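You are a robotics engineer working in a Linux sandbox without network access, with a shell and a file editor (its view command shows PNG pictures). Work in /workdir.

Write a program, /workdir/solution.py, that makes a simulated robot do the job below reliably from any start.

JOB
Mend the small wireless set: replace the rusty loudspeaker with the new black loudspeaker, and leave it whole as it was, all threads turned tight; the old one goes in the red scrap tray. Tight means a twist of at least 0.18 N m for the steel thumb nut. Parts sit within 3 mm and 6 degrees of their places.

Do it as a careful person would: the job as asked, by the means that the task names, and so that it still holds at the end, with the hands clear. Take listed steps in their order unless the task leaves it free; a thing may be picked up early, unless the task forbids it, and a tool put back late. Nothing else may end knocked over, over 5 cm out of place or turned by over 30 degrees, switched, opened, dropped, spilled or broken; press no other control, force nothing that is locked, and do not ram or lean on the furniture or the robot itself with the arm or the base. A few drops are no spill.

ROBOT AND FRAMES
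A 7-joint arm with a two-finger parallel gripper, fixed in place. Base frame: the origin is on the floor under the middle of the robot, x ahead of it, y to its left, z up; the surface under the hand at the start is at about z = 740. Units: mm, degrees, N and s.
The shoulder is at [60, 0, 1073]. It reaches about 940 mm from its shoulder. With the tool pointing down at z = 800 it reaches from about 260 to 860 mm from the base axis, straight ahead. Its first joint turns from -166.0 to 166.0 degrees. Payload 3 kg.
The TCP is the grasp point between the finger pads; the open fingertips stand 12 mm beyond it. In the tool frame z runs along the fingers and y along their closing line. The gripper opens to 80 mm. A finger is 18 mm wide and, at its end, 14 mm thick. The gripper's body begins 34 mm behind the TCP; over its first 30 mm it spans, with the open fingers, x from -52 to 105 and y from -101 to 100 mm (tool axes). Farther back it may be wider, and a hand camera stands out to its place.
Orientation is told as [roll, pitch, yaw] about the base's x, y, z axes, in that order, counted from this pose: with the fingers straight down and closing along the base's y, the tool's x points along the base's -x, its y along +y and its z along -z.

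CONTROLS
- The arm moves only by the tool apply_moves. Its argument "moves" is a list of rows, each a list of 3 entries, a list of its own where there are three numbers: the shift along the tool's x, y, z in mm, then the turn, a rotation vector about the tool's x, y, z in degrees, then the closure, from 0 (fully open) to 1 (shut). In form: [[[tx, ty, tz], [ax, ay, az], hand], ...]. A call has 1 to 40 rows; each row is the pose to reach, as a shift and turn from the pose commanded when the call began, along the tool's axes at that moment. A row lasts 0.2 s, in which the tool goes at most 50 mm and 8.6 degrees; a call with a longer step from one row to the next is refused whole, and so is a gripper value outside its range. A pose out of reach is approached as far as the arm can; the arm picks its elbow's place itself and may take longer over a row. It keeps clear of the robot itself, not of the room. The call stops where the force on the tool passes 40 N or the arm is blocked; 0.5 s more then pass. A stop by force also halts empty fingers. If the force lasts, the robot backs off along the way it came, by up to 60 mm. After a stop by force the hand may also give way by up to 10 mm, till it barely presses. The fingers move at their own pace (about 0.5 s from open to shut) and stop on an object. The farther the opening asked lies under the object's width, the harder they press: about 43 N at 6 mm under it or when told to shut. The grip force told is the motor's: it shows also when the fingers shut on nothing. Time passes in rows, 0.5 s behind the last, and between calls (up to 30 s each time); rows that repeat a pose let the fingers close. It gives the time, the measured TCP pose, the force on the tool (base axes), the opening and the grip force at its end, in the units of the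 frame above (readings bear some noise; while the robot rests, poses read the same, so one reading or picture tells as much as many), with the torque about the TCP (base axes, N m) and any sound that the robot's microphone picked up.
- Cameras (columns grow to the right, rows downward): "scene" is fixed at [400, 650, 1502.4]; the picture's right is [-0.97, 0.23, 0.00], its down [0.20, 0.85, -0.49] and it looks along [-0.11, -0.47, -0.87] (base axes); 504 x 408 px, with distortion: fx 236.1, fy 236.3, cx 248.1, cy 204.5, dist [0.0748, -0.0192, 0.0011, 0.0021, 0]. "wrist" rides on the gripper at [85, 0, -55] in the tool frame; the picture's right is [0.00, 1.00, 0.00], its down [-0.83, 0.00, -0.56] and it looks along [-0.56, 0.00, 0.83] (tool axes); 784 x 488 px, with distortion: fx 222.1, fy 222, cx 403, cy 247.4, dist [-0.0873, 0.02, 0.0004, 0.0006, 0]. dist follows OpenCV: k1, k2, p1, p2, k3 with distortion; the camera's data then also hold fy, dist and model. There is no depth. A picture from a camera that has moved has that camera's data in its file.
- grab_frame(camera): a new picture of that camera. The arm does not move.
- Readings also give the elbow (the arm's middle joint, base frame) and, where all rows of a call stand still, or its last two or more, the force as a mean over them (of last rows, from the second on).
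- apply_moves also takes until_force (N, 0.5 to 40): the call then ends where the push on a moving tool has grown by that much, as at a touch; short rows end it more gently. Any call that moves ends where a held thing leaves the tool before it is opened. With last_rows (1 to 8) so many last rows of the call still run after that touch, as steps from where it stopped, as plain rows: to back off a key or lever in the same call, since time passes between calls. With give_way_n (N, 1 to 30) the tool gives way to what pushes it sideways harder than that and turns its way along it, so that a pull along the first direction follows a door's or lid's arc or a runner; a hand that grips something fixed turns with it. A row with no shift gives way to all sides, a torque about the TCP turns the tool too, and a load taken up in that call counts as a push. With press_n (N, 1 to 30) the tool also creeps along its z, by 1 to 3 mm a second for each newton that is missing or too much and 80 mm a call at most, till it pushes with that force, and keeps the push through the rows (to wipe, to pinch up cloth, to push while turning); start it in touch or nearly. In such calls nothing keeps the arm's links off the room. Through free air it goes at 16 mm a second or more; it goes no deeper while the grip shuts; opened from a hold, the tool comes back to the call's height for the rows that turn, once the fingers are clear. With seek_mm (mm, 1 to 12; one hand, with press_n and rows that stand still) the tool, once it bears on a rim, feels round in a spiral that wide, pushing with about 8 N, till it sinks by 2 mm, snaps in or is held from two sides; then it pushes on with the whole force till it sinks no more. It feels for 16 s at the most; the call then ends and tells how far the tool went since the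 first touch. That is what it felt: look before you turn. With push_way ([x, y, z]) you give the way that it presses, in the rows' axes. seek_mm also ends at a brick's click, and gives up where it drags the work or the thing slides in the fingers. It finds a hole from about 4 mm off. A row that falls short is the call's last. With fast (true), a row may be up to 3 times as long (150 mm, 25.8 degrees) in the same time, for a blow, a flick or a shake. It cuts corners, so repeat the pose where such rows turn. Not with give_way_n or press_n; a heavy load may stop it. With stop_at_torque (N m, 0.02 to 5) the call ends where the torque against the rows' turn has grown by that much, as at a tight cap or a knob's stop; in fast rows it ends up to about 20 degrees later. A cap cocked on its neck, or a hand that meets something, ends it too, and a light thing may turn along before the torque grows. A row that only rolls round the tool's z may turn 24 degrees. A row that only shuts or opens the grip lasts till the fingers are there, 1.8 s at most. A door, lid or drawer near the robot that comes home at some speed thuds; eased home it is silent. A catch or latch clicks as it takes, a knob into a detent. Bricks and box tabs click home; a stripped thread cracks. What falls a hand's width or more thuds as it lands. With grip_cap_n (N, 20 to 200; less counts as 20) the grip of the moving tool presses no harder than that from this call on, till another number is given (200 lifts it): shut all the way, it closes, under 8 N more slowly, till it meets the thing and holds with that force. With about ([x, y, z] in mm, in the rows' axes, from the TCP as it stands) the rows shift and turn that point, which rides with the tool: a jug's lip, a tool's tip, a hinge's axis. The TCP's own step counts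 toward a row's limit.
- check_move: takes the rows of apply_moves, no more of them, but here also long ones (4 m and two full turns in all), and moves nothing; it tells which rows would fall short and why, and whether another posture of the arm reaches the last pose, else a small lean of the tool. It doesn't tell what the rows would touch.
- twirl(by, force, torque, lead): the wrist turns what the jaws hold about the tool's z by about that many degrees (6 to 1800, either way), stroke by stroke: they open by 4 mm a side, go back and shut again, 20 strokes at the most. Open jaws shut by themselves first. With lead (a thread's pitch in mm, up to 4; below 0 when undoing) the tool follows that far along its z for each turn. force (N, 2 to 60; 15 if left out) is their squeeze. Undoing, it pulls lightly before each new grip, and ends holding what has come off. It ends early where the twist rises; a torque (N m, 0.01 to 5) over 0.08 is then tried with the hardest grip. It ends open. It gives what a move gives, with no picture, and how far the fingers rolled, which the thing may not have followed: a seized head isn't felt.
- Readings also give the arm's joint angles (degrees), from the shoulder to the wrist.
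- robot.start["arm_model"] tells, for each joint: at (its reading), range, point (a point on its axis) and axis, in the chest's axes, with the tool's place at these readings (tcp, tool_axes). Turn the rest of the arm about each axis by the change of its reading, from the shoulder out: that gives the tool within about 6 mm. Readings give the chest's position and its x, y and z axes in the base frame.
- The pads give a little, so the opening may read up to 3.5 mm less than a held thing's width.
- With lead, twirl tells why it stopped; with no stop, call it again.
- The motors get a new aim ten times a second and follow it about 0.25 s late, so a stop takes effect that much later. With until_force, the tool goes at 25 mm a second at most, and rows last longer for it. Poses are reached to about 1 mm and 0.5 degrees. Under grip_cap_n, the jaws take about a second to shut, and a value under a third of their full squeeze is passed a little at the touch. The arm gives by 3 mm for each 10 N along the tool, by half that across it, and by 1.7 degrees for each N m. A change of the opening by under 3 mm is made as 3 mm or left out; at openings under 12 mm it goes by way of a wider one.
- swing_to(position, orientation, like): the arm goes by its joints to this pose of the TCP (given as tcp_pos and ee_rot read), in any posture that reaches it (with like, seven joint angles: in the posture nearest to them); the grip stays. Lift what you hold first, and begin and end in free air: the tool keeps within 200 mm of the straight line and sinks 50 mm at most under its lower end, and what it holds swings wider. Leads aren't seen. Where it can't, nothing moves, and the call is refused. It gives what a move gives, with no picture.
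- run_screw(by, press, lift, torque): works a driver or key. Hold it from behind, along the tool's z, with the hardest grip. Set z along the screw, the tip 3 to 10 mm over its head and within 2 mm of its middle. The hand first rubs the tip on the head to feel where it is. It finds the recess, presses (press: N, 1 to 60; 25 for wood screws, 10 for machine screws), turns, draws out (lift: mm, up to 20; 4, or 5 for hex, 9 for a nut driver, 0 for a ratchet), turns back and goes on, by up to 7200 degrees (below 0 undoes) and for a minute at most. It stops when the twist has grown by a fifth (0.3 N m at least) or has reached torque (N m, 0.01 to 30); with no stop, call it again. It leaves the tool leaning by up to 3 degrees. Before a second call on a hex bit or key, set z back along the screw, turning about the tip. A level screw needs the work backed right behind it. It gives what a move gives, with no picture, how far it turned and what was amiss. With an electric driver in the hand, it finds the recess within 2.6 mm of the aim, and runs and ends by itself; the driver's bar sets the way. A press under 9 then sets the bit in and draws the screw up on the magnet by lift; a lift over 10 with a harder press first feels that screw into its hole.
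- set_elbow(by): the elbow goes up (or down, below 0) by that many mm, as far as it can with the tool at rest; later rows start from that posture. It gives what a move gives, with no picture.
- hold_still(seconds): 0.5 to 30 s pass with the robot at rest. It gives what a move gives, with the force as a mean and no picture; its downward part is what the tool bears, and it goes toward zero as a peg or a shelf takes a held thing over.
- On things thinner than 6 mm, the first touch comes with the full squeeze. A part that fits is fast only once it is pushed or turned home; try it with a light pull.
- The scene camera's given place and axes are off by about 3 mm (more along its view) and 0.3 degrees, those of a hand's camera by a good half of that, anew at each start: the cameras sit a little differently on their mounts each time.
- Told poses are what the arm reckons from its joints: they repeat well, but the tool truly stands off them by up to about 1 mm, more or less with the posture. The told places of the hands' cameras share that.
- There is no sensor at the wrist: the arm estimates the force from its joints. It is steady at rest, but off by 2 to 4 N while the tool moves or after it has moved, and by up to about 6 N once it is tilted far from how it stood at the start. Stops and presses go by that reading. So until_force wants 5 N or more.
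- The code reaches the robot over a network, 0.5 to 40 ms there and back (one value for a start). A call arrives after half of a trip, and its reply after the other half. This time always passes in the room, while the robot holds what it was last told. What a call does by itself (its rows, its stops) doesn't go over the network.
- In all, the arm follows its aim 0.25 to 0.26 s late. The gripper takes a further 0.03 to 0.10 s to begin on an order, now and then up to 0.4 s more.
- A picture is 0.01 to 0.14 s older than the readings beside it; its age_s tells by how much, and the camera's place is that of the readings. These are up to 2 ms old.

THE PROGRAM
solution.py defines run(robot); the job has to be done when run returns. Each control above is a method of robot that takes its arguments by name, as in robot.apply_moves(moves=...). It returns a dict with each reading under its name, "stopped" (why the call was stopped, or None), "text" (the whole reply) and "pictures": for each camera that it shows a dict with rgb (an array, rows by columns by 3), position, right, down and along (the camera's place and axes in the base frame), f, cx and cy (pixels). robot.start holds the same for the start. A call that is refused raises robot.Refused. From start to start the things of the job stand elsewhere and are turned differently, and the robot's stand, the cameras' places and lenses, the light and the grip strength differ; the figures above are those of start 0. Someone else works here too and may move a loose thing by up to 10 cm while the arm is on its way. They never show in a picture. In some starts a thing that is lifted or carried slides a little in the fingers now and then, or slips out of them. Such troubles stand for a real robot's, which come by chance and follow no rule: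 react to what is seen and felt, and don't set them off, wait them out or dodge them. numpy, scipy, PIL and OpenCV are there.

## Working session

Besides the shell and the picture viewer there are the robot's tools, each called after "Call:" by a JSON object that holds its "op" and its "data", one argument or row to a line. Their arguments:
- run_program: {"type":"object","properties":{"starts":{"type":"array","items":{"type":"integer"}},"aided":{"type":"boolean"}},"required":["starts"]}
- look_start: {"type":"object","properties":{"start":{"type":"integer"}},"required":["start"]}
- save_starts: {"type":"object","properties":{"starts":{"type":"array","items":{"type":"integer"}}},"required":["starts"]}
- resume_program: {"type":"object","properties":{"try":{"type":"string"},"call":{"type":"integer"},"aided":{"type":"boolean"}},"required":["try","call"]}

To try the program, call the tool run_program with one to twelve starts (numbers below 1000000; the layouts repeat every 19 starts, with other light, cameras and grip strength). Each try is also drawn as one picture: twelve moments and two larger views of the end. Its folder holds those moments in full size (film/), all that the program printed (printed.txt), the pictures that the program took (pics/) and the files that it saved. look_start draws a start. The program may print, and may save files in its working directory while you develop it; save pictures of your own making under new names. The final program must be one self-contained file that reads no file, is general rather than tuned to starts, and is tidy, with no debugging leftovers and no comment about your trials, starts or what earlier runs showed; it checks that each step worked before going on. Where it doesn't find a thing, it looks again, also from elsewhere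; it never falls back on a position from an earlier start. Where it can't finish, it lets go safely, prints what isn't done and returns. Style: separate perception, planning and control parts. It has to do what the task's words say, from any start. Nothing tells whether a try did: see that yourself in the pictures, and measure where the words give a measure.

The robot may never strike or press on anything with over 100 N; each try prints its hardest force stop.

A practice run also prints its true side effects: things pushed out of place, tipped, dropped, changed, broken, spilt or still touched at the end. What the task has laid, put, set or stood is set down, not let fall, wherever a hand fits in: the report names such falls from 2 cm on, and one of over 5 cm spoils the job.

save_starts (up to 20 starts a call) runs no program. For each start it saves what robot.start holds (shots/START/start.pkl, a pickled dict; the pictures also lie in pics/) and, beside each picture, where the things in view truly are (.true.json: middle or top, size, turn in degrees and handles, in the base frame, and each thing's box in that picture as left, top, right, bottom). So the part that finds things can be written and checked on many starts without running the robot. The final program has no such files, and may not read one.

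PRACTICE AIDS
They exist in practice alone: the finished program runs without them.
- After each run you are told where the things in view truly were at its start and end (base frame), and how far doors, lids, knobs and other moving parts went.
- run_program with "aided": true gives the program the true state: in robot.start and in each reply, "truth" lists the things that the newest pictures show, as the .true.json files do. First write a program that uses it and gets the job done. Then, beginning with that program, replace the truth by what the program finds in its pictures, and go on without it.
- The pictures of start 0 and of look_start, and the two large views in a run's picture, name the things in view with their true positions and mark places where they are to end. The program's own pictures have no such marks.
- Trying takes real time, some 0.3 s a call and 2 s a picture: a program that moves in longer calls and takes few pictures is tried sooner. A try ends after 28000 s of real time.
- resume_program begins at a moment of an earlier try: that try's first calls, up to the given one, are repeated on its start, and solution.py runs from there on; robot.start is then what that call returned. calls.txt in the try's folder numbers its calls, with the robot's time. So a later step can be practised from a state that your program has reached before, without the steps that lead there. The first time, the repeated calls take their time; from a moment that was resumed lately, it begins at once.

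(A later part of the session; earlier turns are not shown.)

View /workdir/v/sa.png

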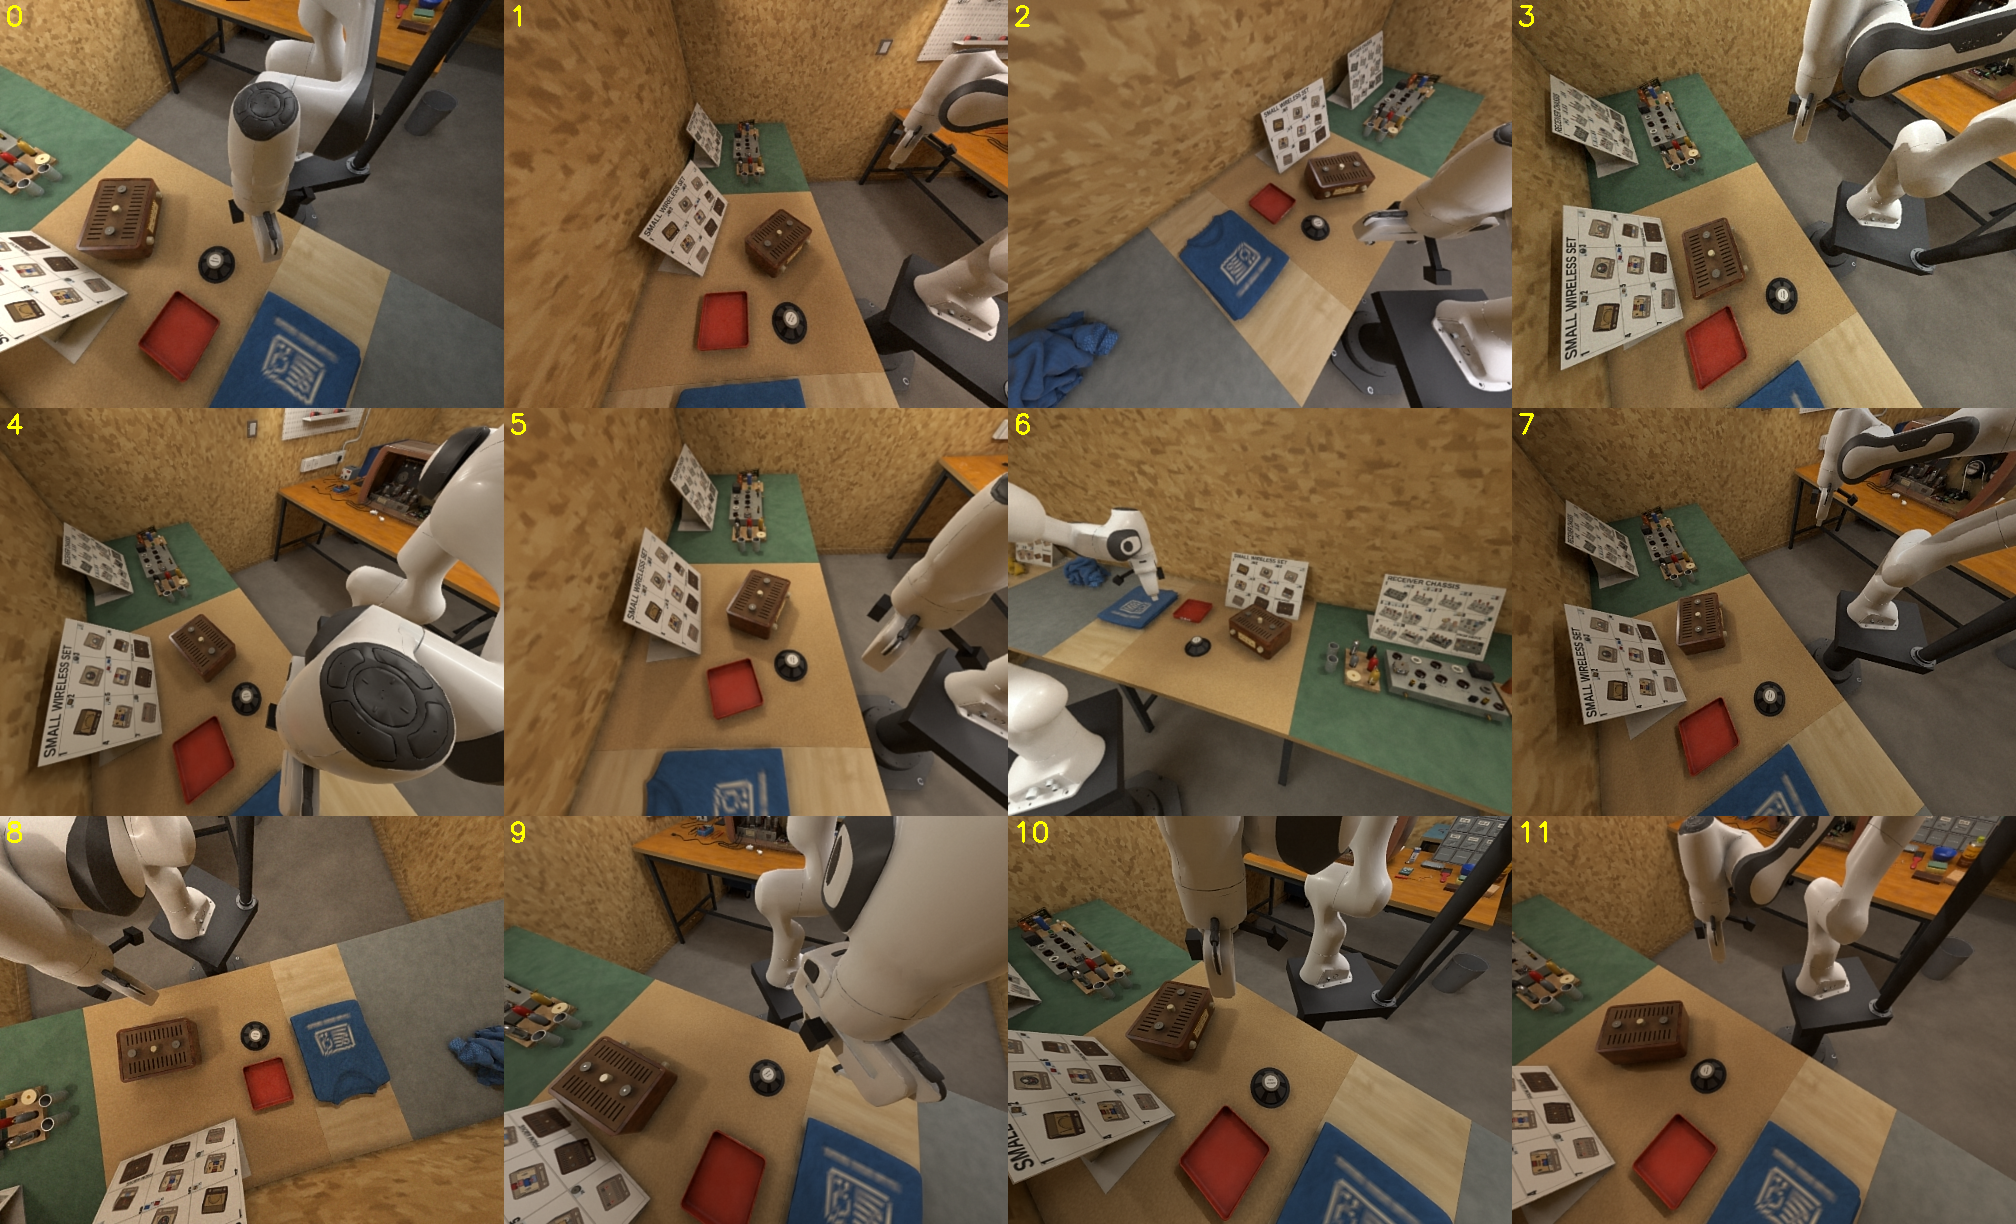

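View /workdir/v/sb.png

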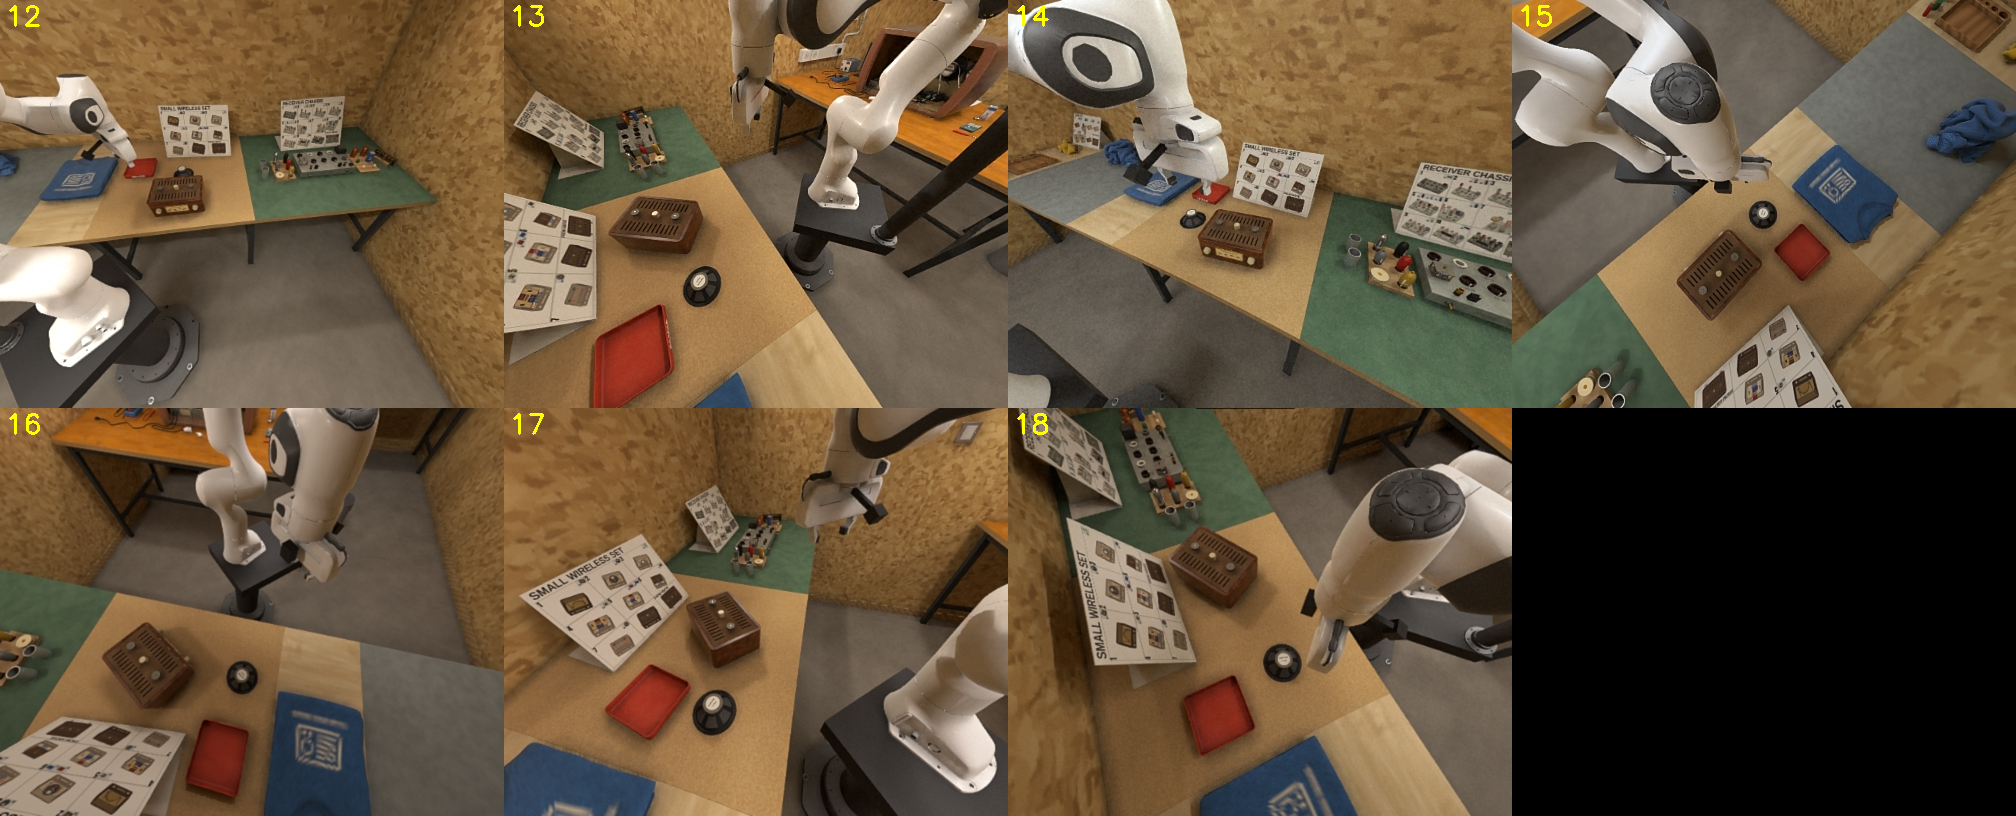

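View /workdir/v/wa.png

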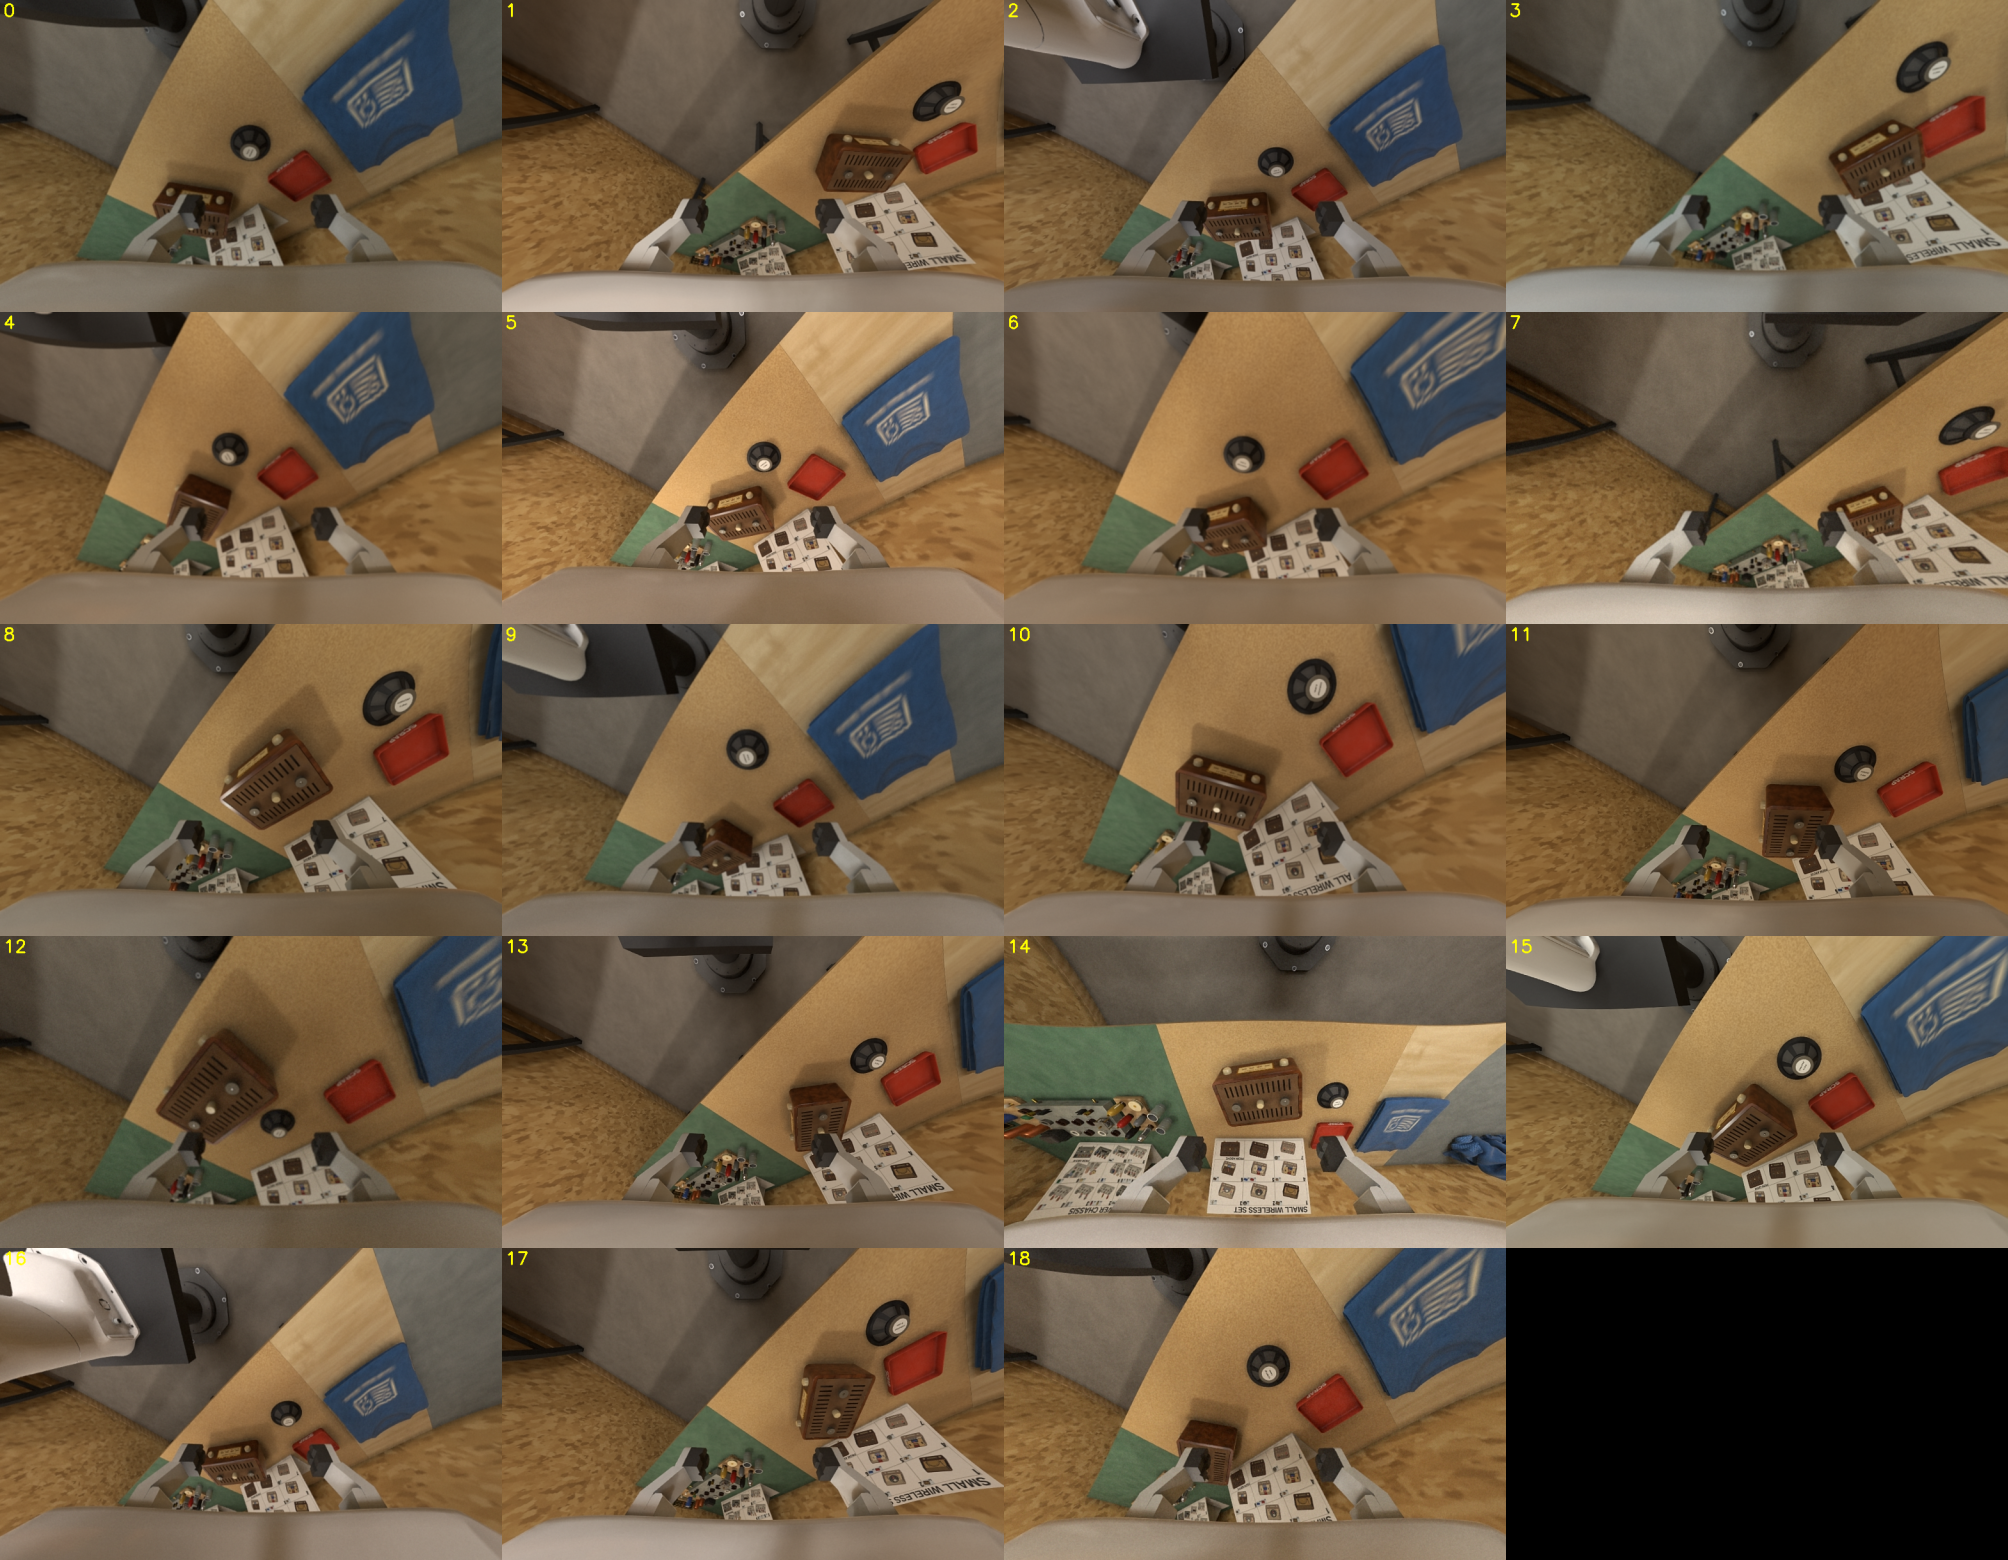

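```bash
cd /workdir; cat > lib0.py <<'E'
import numpy as np, cv2, json, time, pickle
from scipy.spatial.transform import Rotation as Rot
np.set_printoptions(suppress=True, precision=2, linewidth=200)
R0=np.diag([-1.,1,-1])
def rot_of(rpy): return Rot.from_euler('xyz',rpy,degrees=True).as_matrix()@R0
def rpy_of(R): return Rot.from_matrix(R@R0.T).as_euler('xyz',degrees=True)
def down(yaw,pitch=0): return Rot.from_euler('z',yaw,degrees=True).as_matrix()@Rot.from_euler('y',pitch,degrees=True).as_matrix()@R0
class Arm:
    def __init__(s,robot):
        s.r=robot; s.last=robot.start; s.hand=0.0; s.sync(); s.n=0
        if s.last['grip_width']<75: s.hand=1.0
    def sync(s):
        s.p=np.array(s.last['tcp_pos'],float); s.R=rot_of(s.last['ee_rot'])
    @property
    def pos(s): return np.array(s.last['tcp_pos'],float)
    def log(s,tag):
        l=s.last
        print(tag,'t',l['t'],l['tcp_pos'],l['ee_rot'],'F',l['wrist_force'],'T',l['wrist_torque'],'w',l['grip_width'],l['finger_force'],'J',l['joint angles'],'STOP' if l['stopped'] else '',l['stopped'] or '')
    def go(s,p=None,R=None,hand=None,step=40,astep=8,hold=0,tag='go',**kw):
        p=s.p if p is None else np.array(p,float); R=s.R if R is None else R
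        if hand is not None: s.hand=hand
        while True:
            d=s.R.T@(p-s.p); a=Rot.from_matrix(s.R.T@R).as_rotvec(degrees=True)
            n=int(max(1,np.ceil(np.linalg.norm(d)/step),np.ceil(np.linalg.norm(a)/astep)))
            m=min(n,40-hold)
            rows=[[list(d*(i+1)/n),list(a*(i+1)/n),s.hand] for i in range(m)]
            rows+=[rows[-1]]*hold
            s.last=s.r.apply_moves(moves=rows,**kw); s.log(tag)
            if s.last['stopped']: s.sync(); return s.last
            s.p=s.p+s.R@(d*m/n); s.R=s.R@Rot.from_rotvec(a*m/n,degrees=True).as_matrix()
            if m==n: return s.last
    def pic(s,cam='wrist',name=None):
        r=s.r.grab_frame(camera=cam); c=r['pictures'][cam]
        if name: pickle.dump(r,open(name+'.pkl','wb'))
        return r
def find(truth,name): return [t for t in truth if t['name']==name and 'centre' in t]
E
cat > ex1.py <<'E'
def run(robot):
    a=Arm(robot)
    print(robot.start['truth'])
    a.go([560,-200,1050],down(0)); print(a.last['text'], a.last.keys(), a.last['pictures'].keys())
    r=a.pic(); print(r['text'])
    a.go([700,-213,930],down(9)); a.pic()
    a.go([661,-213,900],down(9)); a.pic()
    a.go([661,-213,1000],down(9,30)); a.pic()
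    a.go([780,-150,1000],down(0,-10)); a.pic()
    a.go([840,-150,960],down(0,-10)); a.pic()
    a.go([707,63,960],down(0,0)); a.pic()
    a.go([707,63,840],down(0,0)); a.pic()
    a.pic('scene')
E
cat lib0.py ex1.py > solution.py
python3 - <<'E'
import pickle,numpy as np,cv2
s=pickle.load(open('/workdir/shots/14/start.pkl','rb'))
c=s['pictures']['wrist']
def ray(c,u,v):
    K=np.array([[c['f'],0,c['cx']],[0,c['fy'],c['cy']],[0,0,1]])
    x,y=cv2.undistortPoints(np.array([[[u,v]]],float),K,c['dist'])[0,0]
    return c['right']*x+c['down']*y+c['along']
for u,v in [((1214-1004)/.64,(1138-936)/.64),((1305-1004)/.64,(1138-936)/.64)]:
    r=ray(c,u,v); print(c['position']+r*(740-c['position'][2])/r[2])
E
```

```text
[ 963.26337565 -444.29615112  740.        ]
[961.63817115   1.79620925 740.        ]
```

```bash
cd /workdir; cat > ex1.py <<'E'
def run(robot):
    a=Arm(robot)
    print(robot.start['truth'])
    a.go([560,-200,1050],down(0)); print(a.last['text'], a.last.keys(), a.last['pictures'].keys())
    r=a.pic(); print(r['text'])
    a.go([700,-213,930],down(9)); a.pic()
    a.go([661,-213,900],down(9)); a.pic()
    a.go([661,-213,1000],down(9,30)); a.pic()
    a.go([800,-220,1020],down(0,-35)); a.pic()
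    a.go([880,-330,990],down(0,-35)); a.pic()
    a.go([880,-120,990],down(0,-35)); a.pic()
    a.go([880,-120,900],down(0,-35)); a.pic()
    a.go([800,-120,1000],down(0,-20))
    a.go([707,63,960],down(0,0)); a.pic()
    a.go([707,63,840],down(0,0)); a.pic()
    a.pic('scene')
E
cat lib0.py ex1.py > solution.py
```

```text
(no output)
```

Call:
{"op": "run_program", "data": {
  "starts": [14],
  "aided": true
}}

```text
start 14: the program ran to its end; ended at 17 s after 22 calls; force stops 0; side effects: none; picture: runs/002_start14/film.png
truly, at the start (base frame, mm): midget radio cabinet middle [654.0, -214.0, 798.0], turned -81.0 degrees; new black loudspeaker middle [707.0, 63.0, 764.0], turned -76.0 degrees; midget back cover middle [661.0, -213.0, 848.0], turned -81.0 degrees; steel thumb nut middle [649.0, -142.0, 848.0], turned -81.0 degrees; steel thumb nut middle [672.0, -284.0, 848.0], turned -81.0 degrees; red scrap tray top [926.0, 112.0, 744.0], turned 90.0 degrees
truly, at the end (base frame, mm): midget radio cabinet middle [654.0, -214.0, 798.0], turned -81.0 degrees; new black loudspeaker middle [707.0, 63.0, 764.0], turned -76.0 degrees; midget back cover middle [661.0, -213.0, 848.0], turned -81.0 degrees; steel thumb nut middle [649.0, -142.0, 848.0], turned -81.0 degrees; steel thumb nut middle [672.0, -284.0, 848.0], turned -81.0 degrees; red scrap tray top [926.0, 112.0, 744.0], turned 90.0 degrees; red scrap tray middle [926.0, 112.0, 754.0], turned -90.0 degrees; folded blue t-shirt middle [894.0, 408.0, 769.0], turned -89.0 degrees; folded blue t-shirt middle [901.0, 411.0, 749.0], turned -91.0 degrees; radio leaflet middle [1047.0, -221.0, 873.0], turned -90.0 degrees
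, 15.0], 'yaw': -81.0, 'tilt': 0, 'foot_top_z': [840.0, 855.0]}, {'name': 'red scrap tray', 'top': [926.0, 112.0, 744.0], 'size': [150.0, 150.0], 'yaw': 90.0}]
go t 1.1 [559.6, -200.4, 1049.6] [0.0, 0.1, 0.0] F [1.5, -1.5, -1.3] T [0.0, 0.19, 0.0] w 80.0 0.1 J [8.3, -0.3, -30.2, 122.1, -0.2, 58.3, -21.6]  
t: 1.1
tcp_pos: [559.6, -200.4, 1049.6]
ee_rot: [0.0, 0.1, 0.0]
wrist_force: [1.5, -1.5, -1.3]
wrist_torque: [0.0, 0.19, 0.0]
grip_width: 80.0
finger_force: 0.1
joint angles: [8.3, -0.3, -30.2, 122.1, -0.2, 58.3, -21.6]
elbow: [135.1, -31.1, 1389.0]
joints allow a turn about the tool's z of: [140.0, -180.0]
chest position: [-0.0, 0.0, 1073.0]
chest axes: [[1.0, 0.0, 0.0001], [0.0, 1.0, 0.0], [-0.0001, 0.0, 1.0]] dict_keys(['stopped', 'text', 't', 'tcp_pos', 'ee_rot', 'wrist_force', 'wrist_torque', 'grip_width', 'finger_force', 'joint angles', 'elbow', "joints allow a turn about the tool's z of", 'chest position', 'chest axes', 'truth', 'pictures']) dict_keys([])
taken
go t 2.7 [699.6, -212.9, 929.7] [0.3, 0.0, 8.8] F [1.3, -0.4, -2.3] T [-0.03, 0.29, -0.09] w 80.0 0.1 J [1.4, 32.7, -23.2, 96.4, 15.5, 54.2, -36.5]  
go t 3.8 [660.6, -212.9, 899.5] [0.2, -0.1, 8.8] F [1.2, -0.8, 0.0] T [0.03, 0.23, -0.07] w 80.0 0.0 J [1.8, 29.2, -23.2, 107.0, 15.7, 46.8, -38.4]  
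go t 5.1 [660.4, -213.5, 999.5] [0.0, 30.0, 9.0] F [-0.1, -2.0, 1.4] T [0.21, -0.05, -0.19] w 80.0 0.0 J [2.2, 41.3, -26.3, 70.8, 2.0, 97.4, -31.5]  
go t 7.5 [799.5, -220.9, 1020.2] [0.3, -35.0, -0.1] F [1.6, -0.7, -2.1] T [0.08, 0.12, 0.05] w 80.0 0.1 J [-4.5, 30.6, -14.1, 94.8, 38.3, 25.6, -45.0]  
go t 9.0 [879.4, -330.2, 990.0] [0.3, -34.8, -0.1] F [1.7, -1.4, -2.0] T [0.17, 0.16, 0.08] w 80.0 0.2 J [-16.8, 58.8, -13.2, 50.9, 35.4, 42.3, -41.0]  
go t 10.8 [879.6, -119.9, 989.5] [0.1, -35.0, -0.1] F [4.1, -2.4, -2.9] T [0.2, 0.16, 0.05] w 80.0 0.1 J [5.3, 43.8, -17.6, 79.7, 34.0, 26.0, -30.3]  
go t 12.0 [879.8, -120.6, 900.1] [0.1, -35.1, -0.1] F [4.4, 0.5, -1.6] T [-0.01, 0.27, -0.08] w 80.0 0.0 J [1.9, 51.4, -12.0, 78.9, 37.1, 18.2, -34.7]  
go t 13.5 [799.8, -119.8, 999.8] [0.0, -19.9, -0.1] F [1.2, -1.4, -0.1] T [0.19, 0.11, -0.09] w 80.0 0.0 J [11.6, 32.9, -25.4, 91.9, 25.3, 40.3, -24.6]  
go t 15.3 [706.9, 62.9, 959.9] [0.1, 0.1, -0.1] F [0.4, -0.5, -1.5] T [0.03, 0.25, -0.03] w 80.0 0.1 J [28.1, 26.3, -25.5, 102.0, 13.6, 54.8, -2.9]  
go t 16.6 [706.5, 62.6, 839.4] [0.2, 0.1, -0.1] F [0.2, -1.4, -1.6] T [0.18, -0.03, -0.03] w 80.0 0.0 J [26.3, 37.7, -22.6, 103.6, 20.5, 42.9, -7.2]
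```

```bash
cd /workdir; ls -R runs | head -80; cat runs/002_start14/calls.txt | head -8
```

```text
runs:
002_start14

runs/002_start14:
calls.txt
film
film.png
pics
printed.txt
solution.py

runs/002_start14/film:
00_0s.png
01_0s.png
02_5s.png
03_5s.png
04_11s.png
05_11s.png
06_17s.png
07_17s.png
08_17s.png
09_17s.png
10_17s.png
11_17s.png

runs/002_start14/pics:
000_scene.json
000_scene.png
000_wrist.json
000_wrist.png
002_wrist.json
002_wrist.png
004_wrist.json
004_wrist.png
006_wrist.json
006_wrist.png
009_wrist.json
009_wrist.png
011_wrist.json
011_wrist.png
013_wrist.json
013_wrist.png
016_wrist.json
016_wrist.png
018_wrist.json
018_wrist.png
021_wrist.json
021_wrist.png
024_wrist.json
024_wrist.png
025_scene.json
025_scene.png
1 1.1 s apply_moves
2 1.1 s grab_frame
3 2.7 s apply_moves
4 2.7 s grab_frame
5 3.8 s apply_moves
6 3.8 s grab_frame
7 5.1 s apply_moves
8 5.2 s grab_frame
```

```bash
cd /workdir; cat > mont.py <<'E'
import sys,cv2,numpy as np
# mont.py out cols scale [--rot] [--crop x0,y0,x1,y1] files
a=sys.argv[1:]; out=a[0]; cols=int(a[1]); sc=float(a[2]); a=a[3:]
rot=False; crop=None
if a[0]=='--rot': rot=True; a=a[1:]
if a[0]=='--crop': crop=list(map(int,a[1].split(','))); a=a[2:]
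ims=[]
for f in a:
    im=cv2.imread(f)
    if crop: im=im[crop[1]:crop[3],crop[0]:crop[2]]
    if rot: im=im[::-1,::-1]
    im=cv2.resize(im,None,fx=sc,fy=sc,interpolation=cv2.INTER_CUBIC if sc>1 else cv2.INTER_AREA)
    p=f.split('/'); cv2.putText(im,(p[1] if len(p)>2 else '')+' '+p[-1][:-4],(3,14),0,0.45,(0,255,255),1); ims.append(im)
H=max(i.shape[0] for i in ims); W=max(i.shape[1] for i in ims)
ims=[cv2.copyMakeBorder(i,0,H-i.shape[0],0,W-i.shape[1],0) for i in ims]
while len(ims)%cols: ims.append(ims[0]*0)
cv2.imwrite(out,np.vstack([np.hstack(ims[r:r+cols]) for r in range(0,len(ims),cols)]))
E
P=runs/002_start14/pics; python3 mont.py v/a.png 2 1.25 --rot $P/011_wrist.png $P/013_wrist.png $P/016_wrist.png $P/018_wrist.png; python3 mont.py v/b.png 2 1.1 $P/002_wrist.png $P/004_wrist.png $P/006_wrist.png $P/009_wrist.png $P/021_wrist.png $P/024_wrist.png
```

```text
(no output)
```

View /workdir/v/a.png

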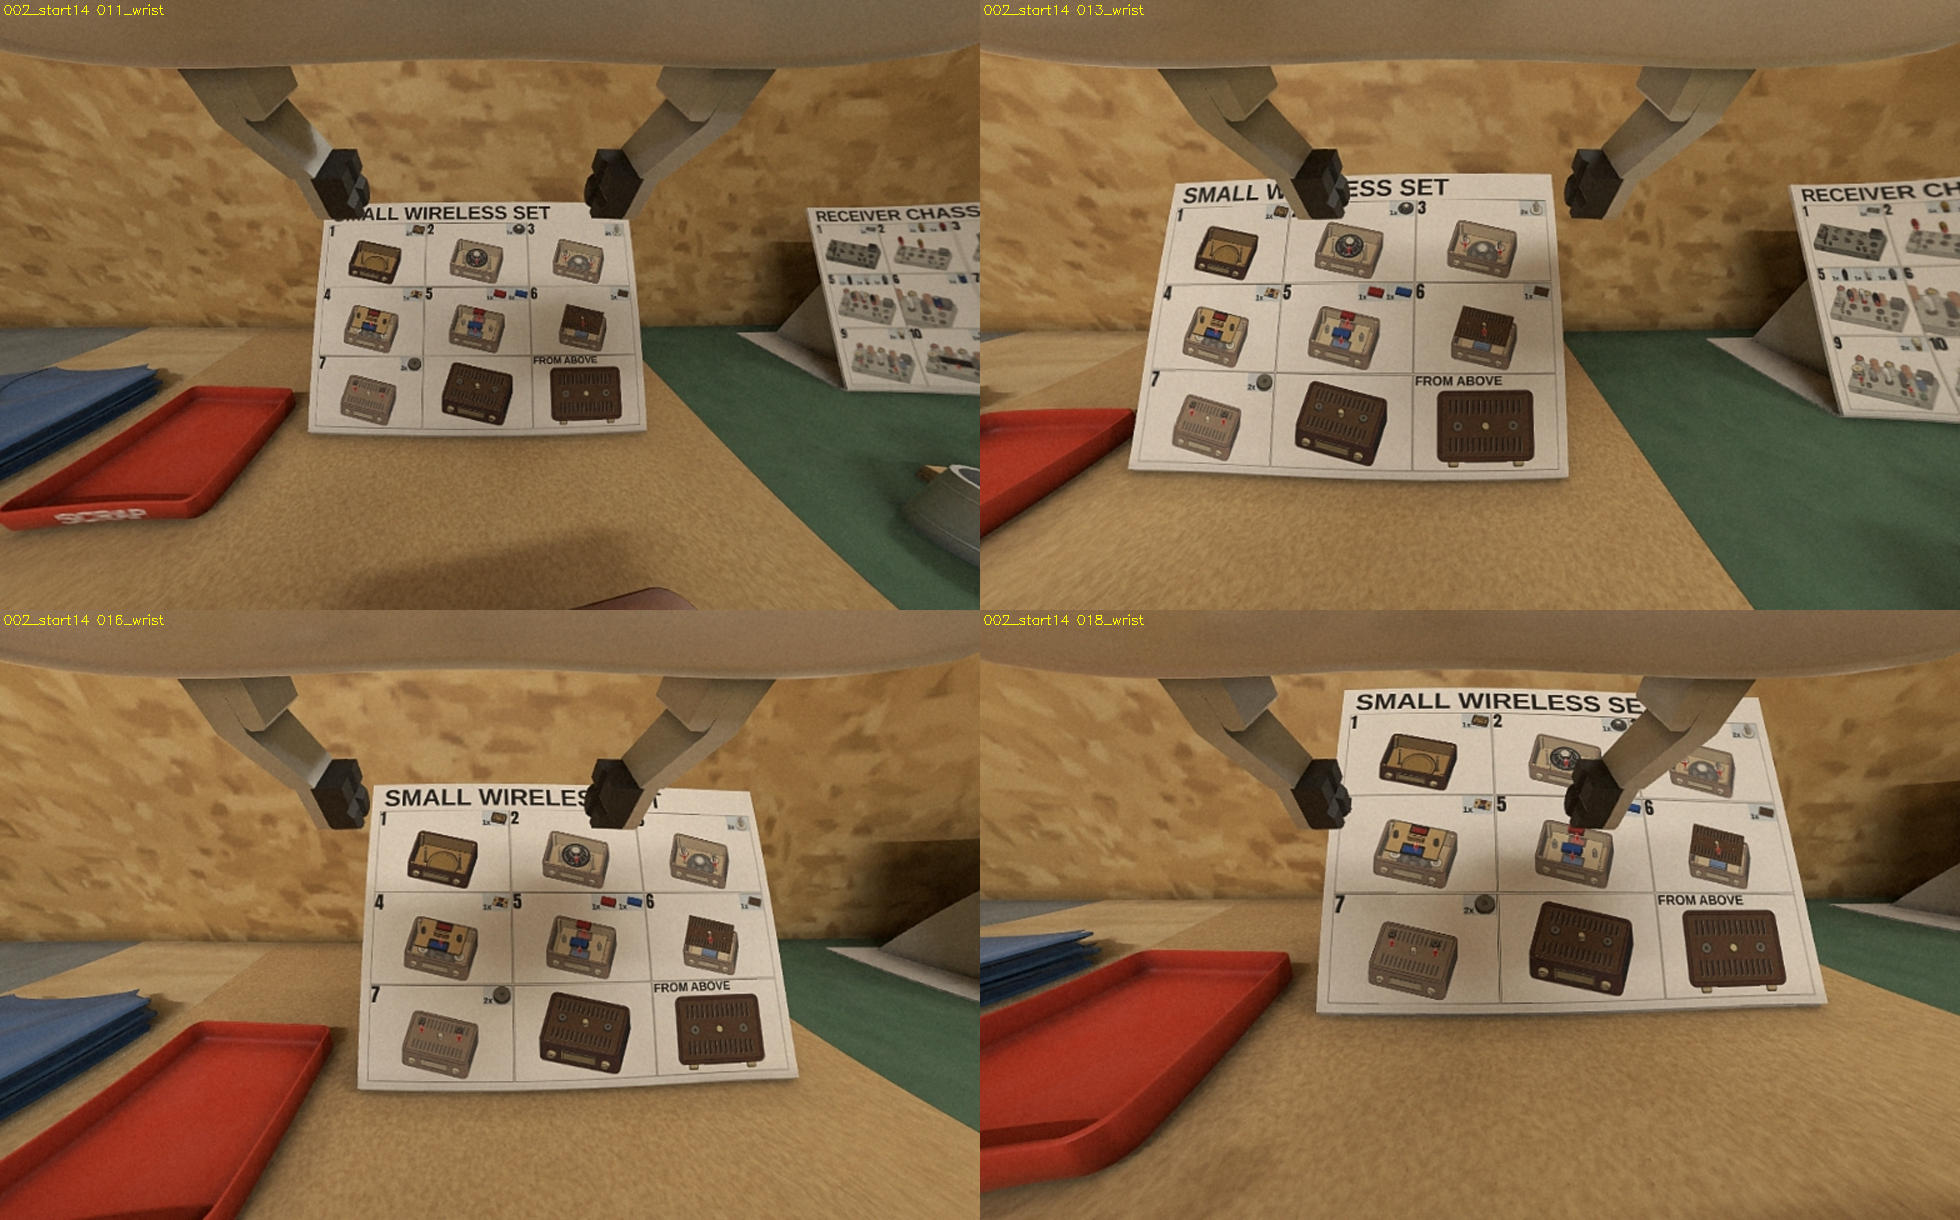

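View /workdir/v/b.png

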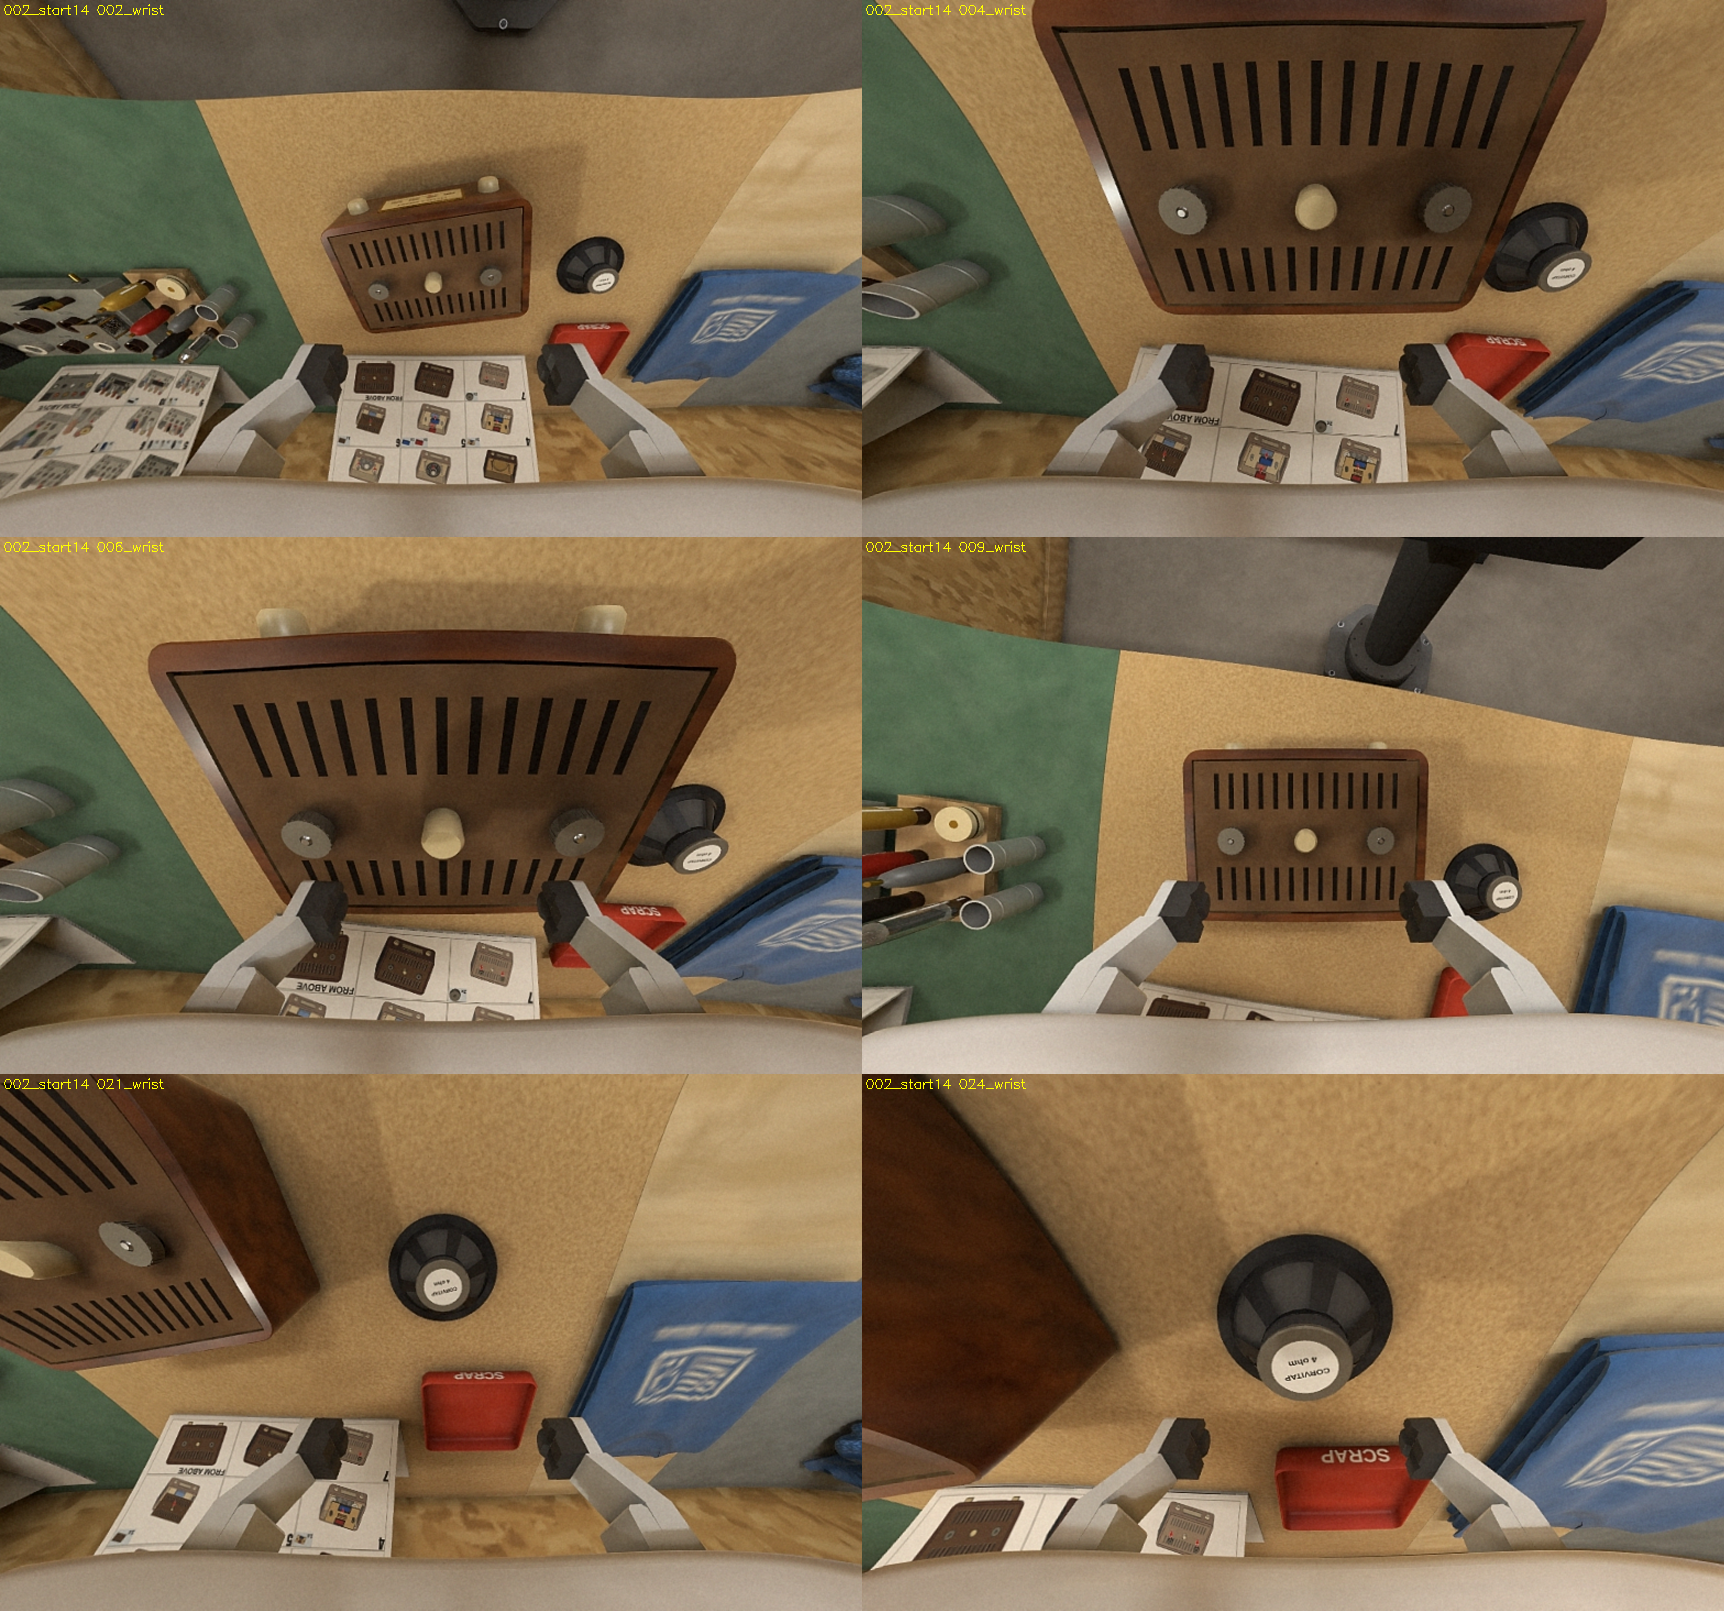

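```bash
cd /workdir; P=runs/002_start14/pics; python3 mont.py v/a.png 1 4 --rot --crop 330,100,680,340 $P/013_wrist.png
cat > ex2.py <<'E'
def show(r):
    for t in r['truth']:
        if 'shirt' not in t['name']: print('   ',{k:v for k,v in t.items() if k!='box'})
def run(robot):
    a=Arm(robot)
    T=robot.start['truth']
    cab=find(T,'midget radio cabinet')[0]; cov=find(T,'midget back cover')[0]; nuts=find(T,'steel thumb nut')
    yaw=cab['yaw']+90
    spots=[[500,20],[500,80]]
    for n,sp in zip(nuts,spots):
        x,y,z=n['centre']
        a.go([x,y,920],down(yaw+90),hand=0.45)
        a.pic()
        a.go([x,y,856],step=15,hold=1)
        a.pic()
        r=robot.twirl(by=-1800,force=30,torque=0.6,lead=-1.0); a.last=r; a.log('tw'); print(r['text']); a.sync()
        show(a.pic())
        return
E
cat lib0.py ex2.py > solution.py
```

```text
(no output)
```

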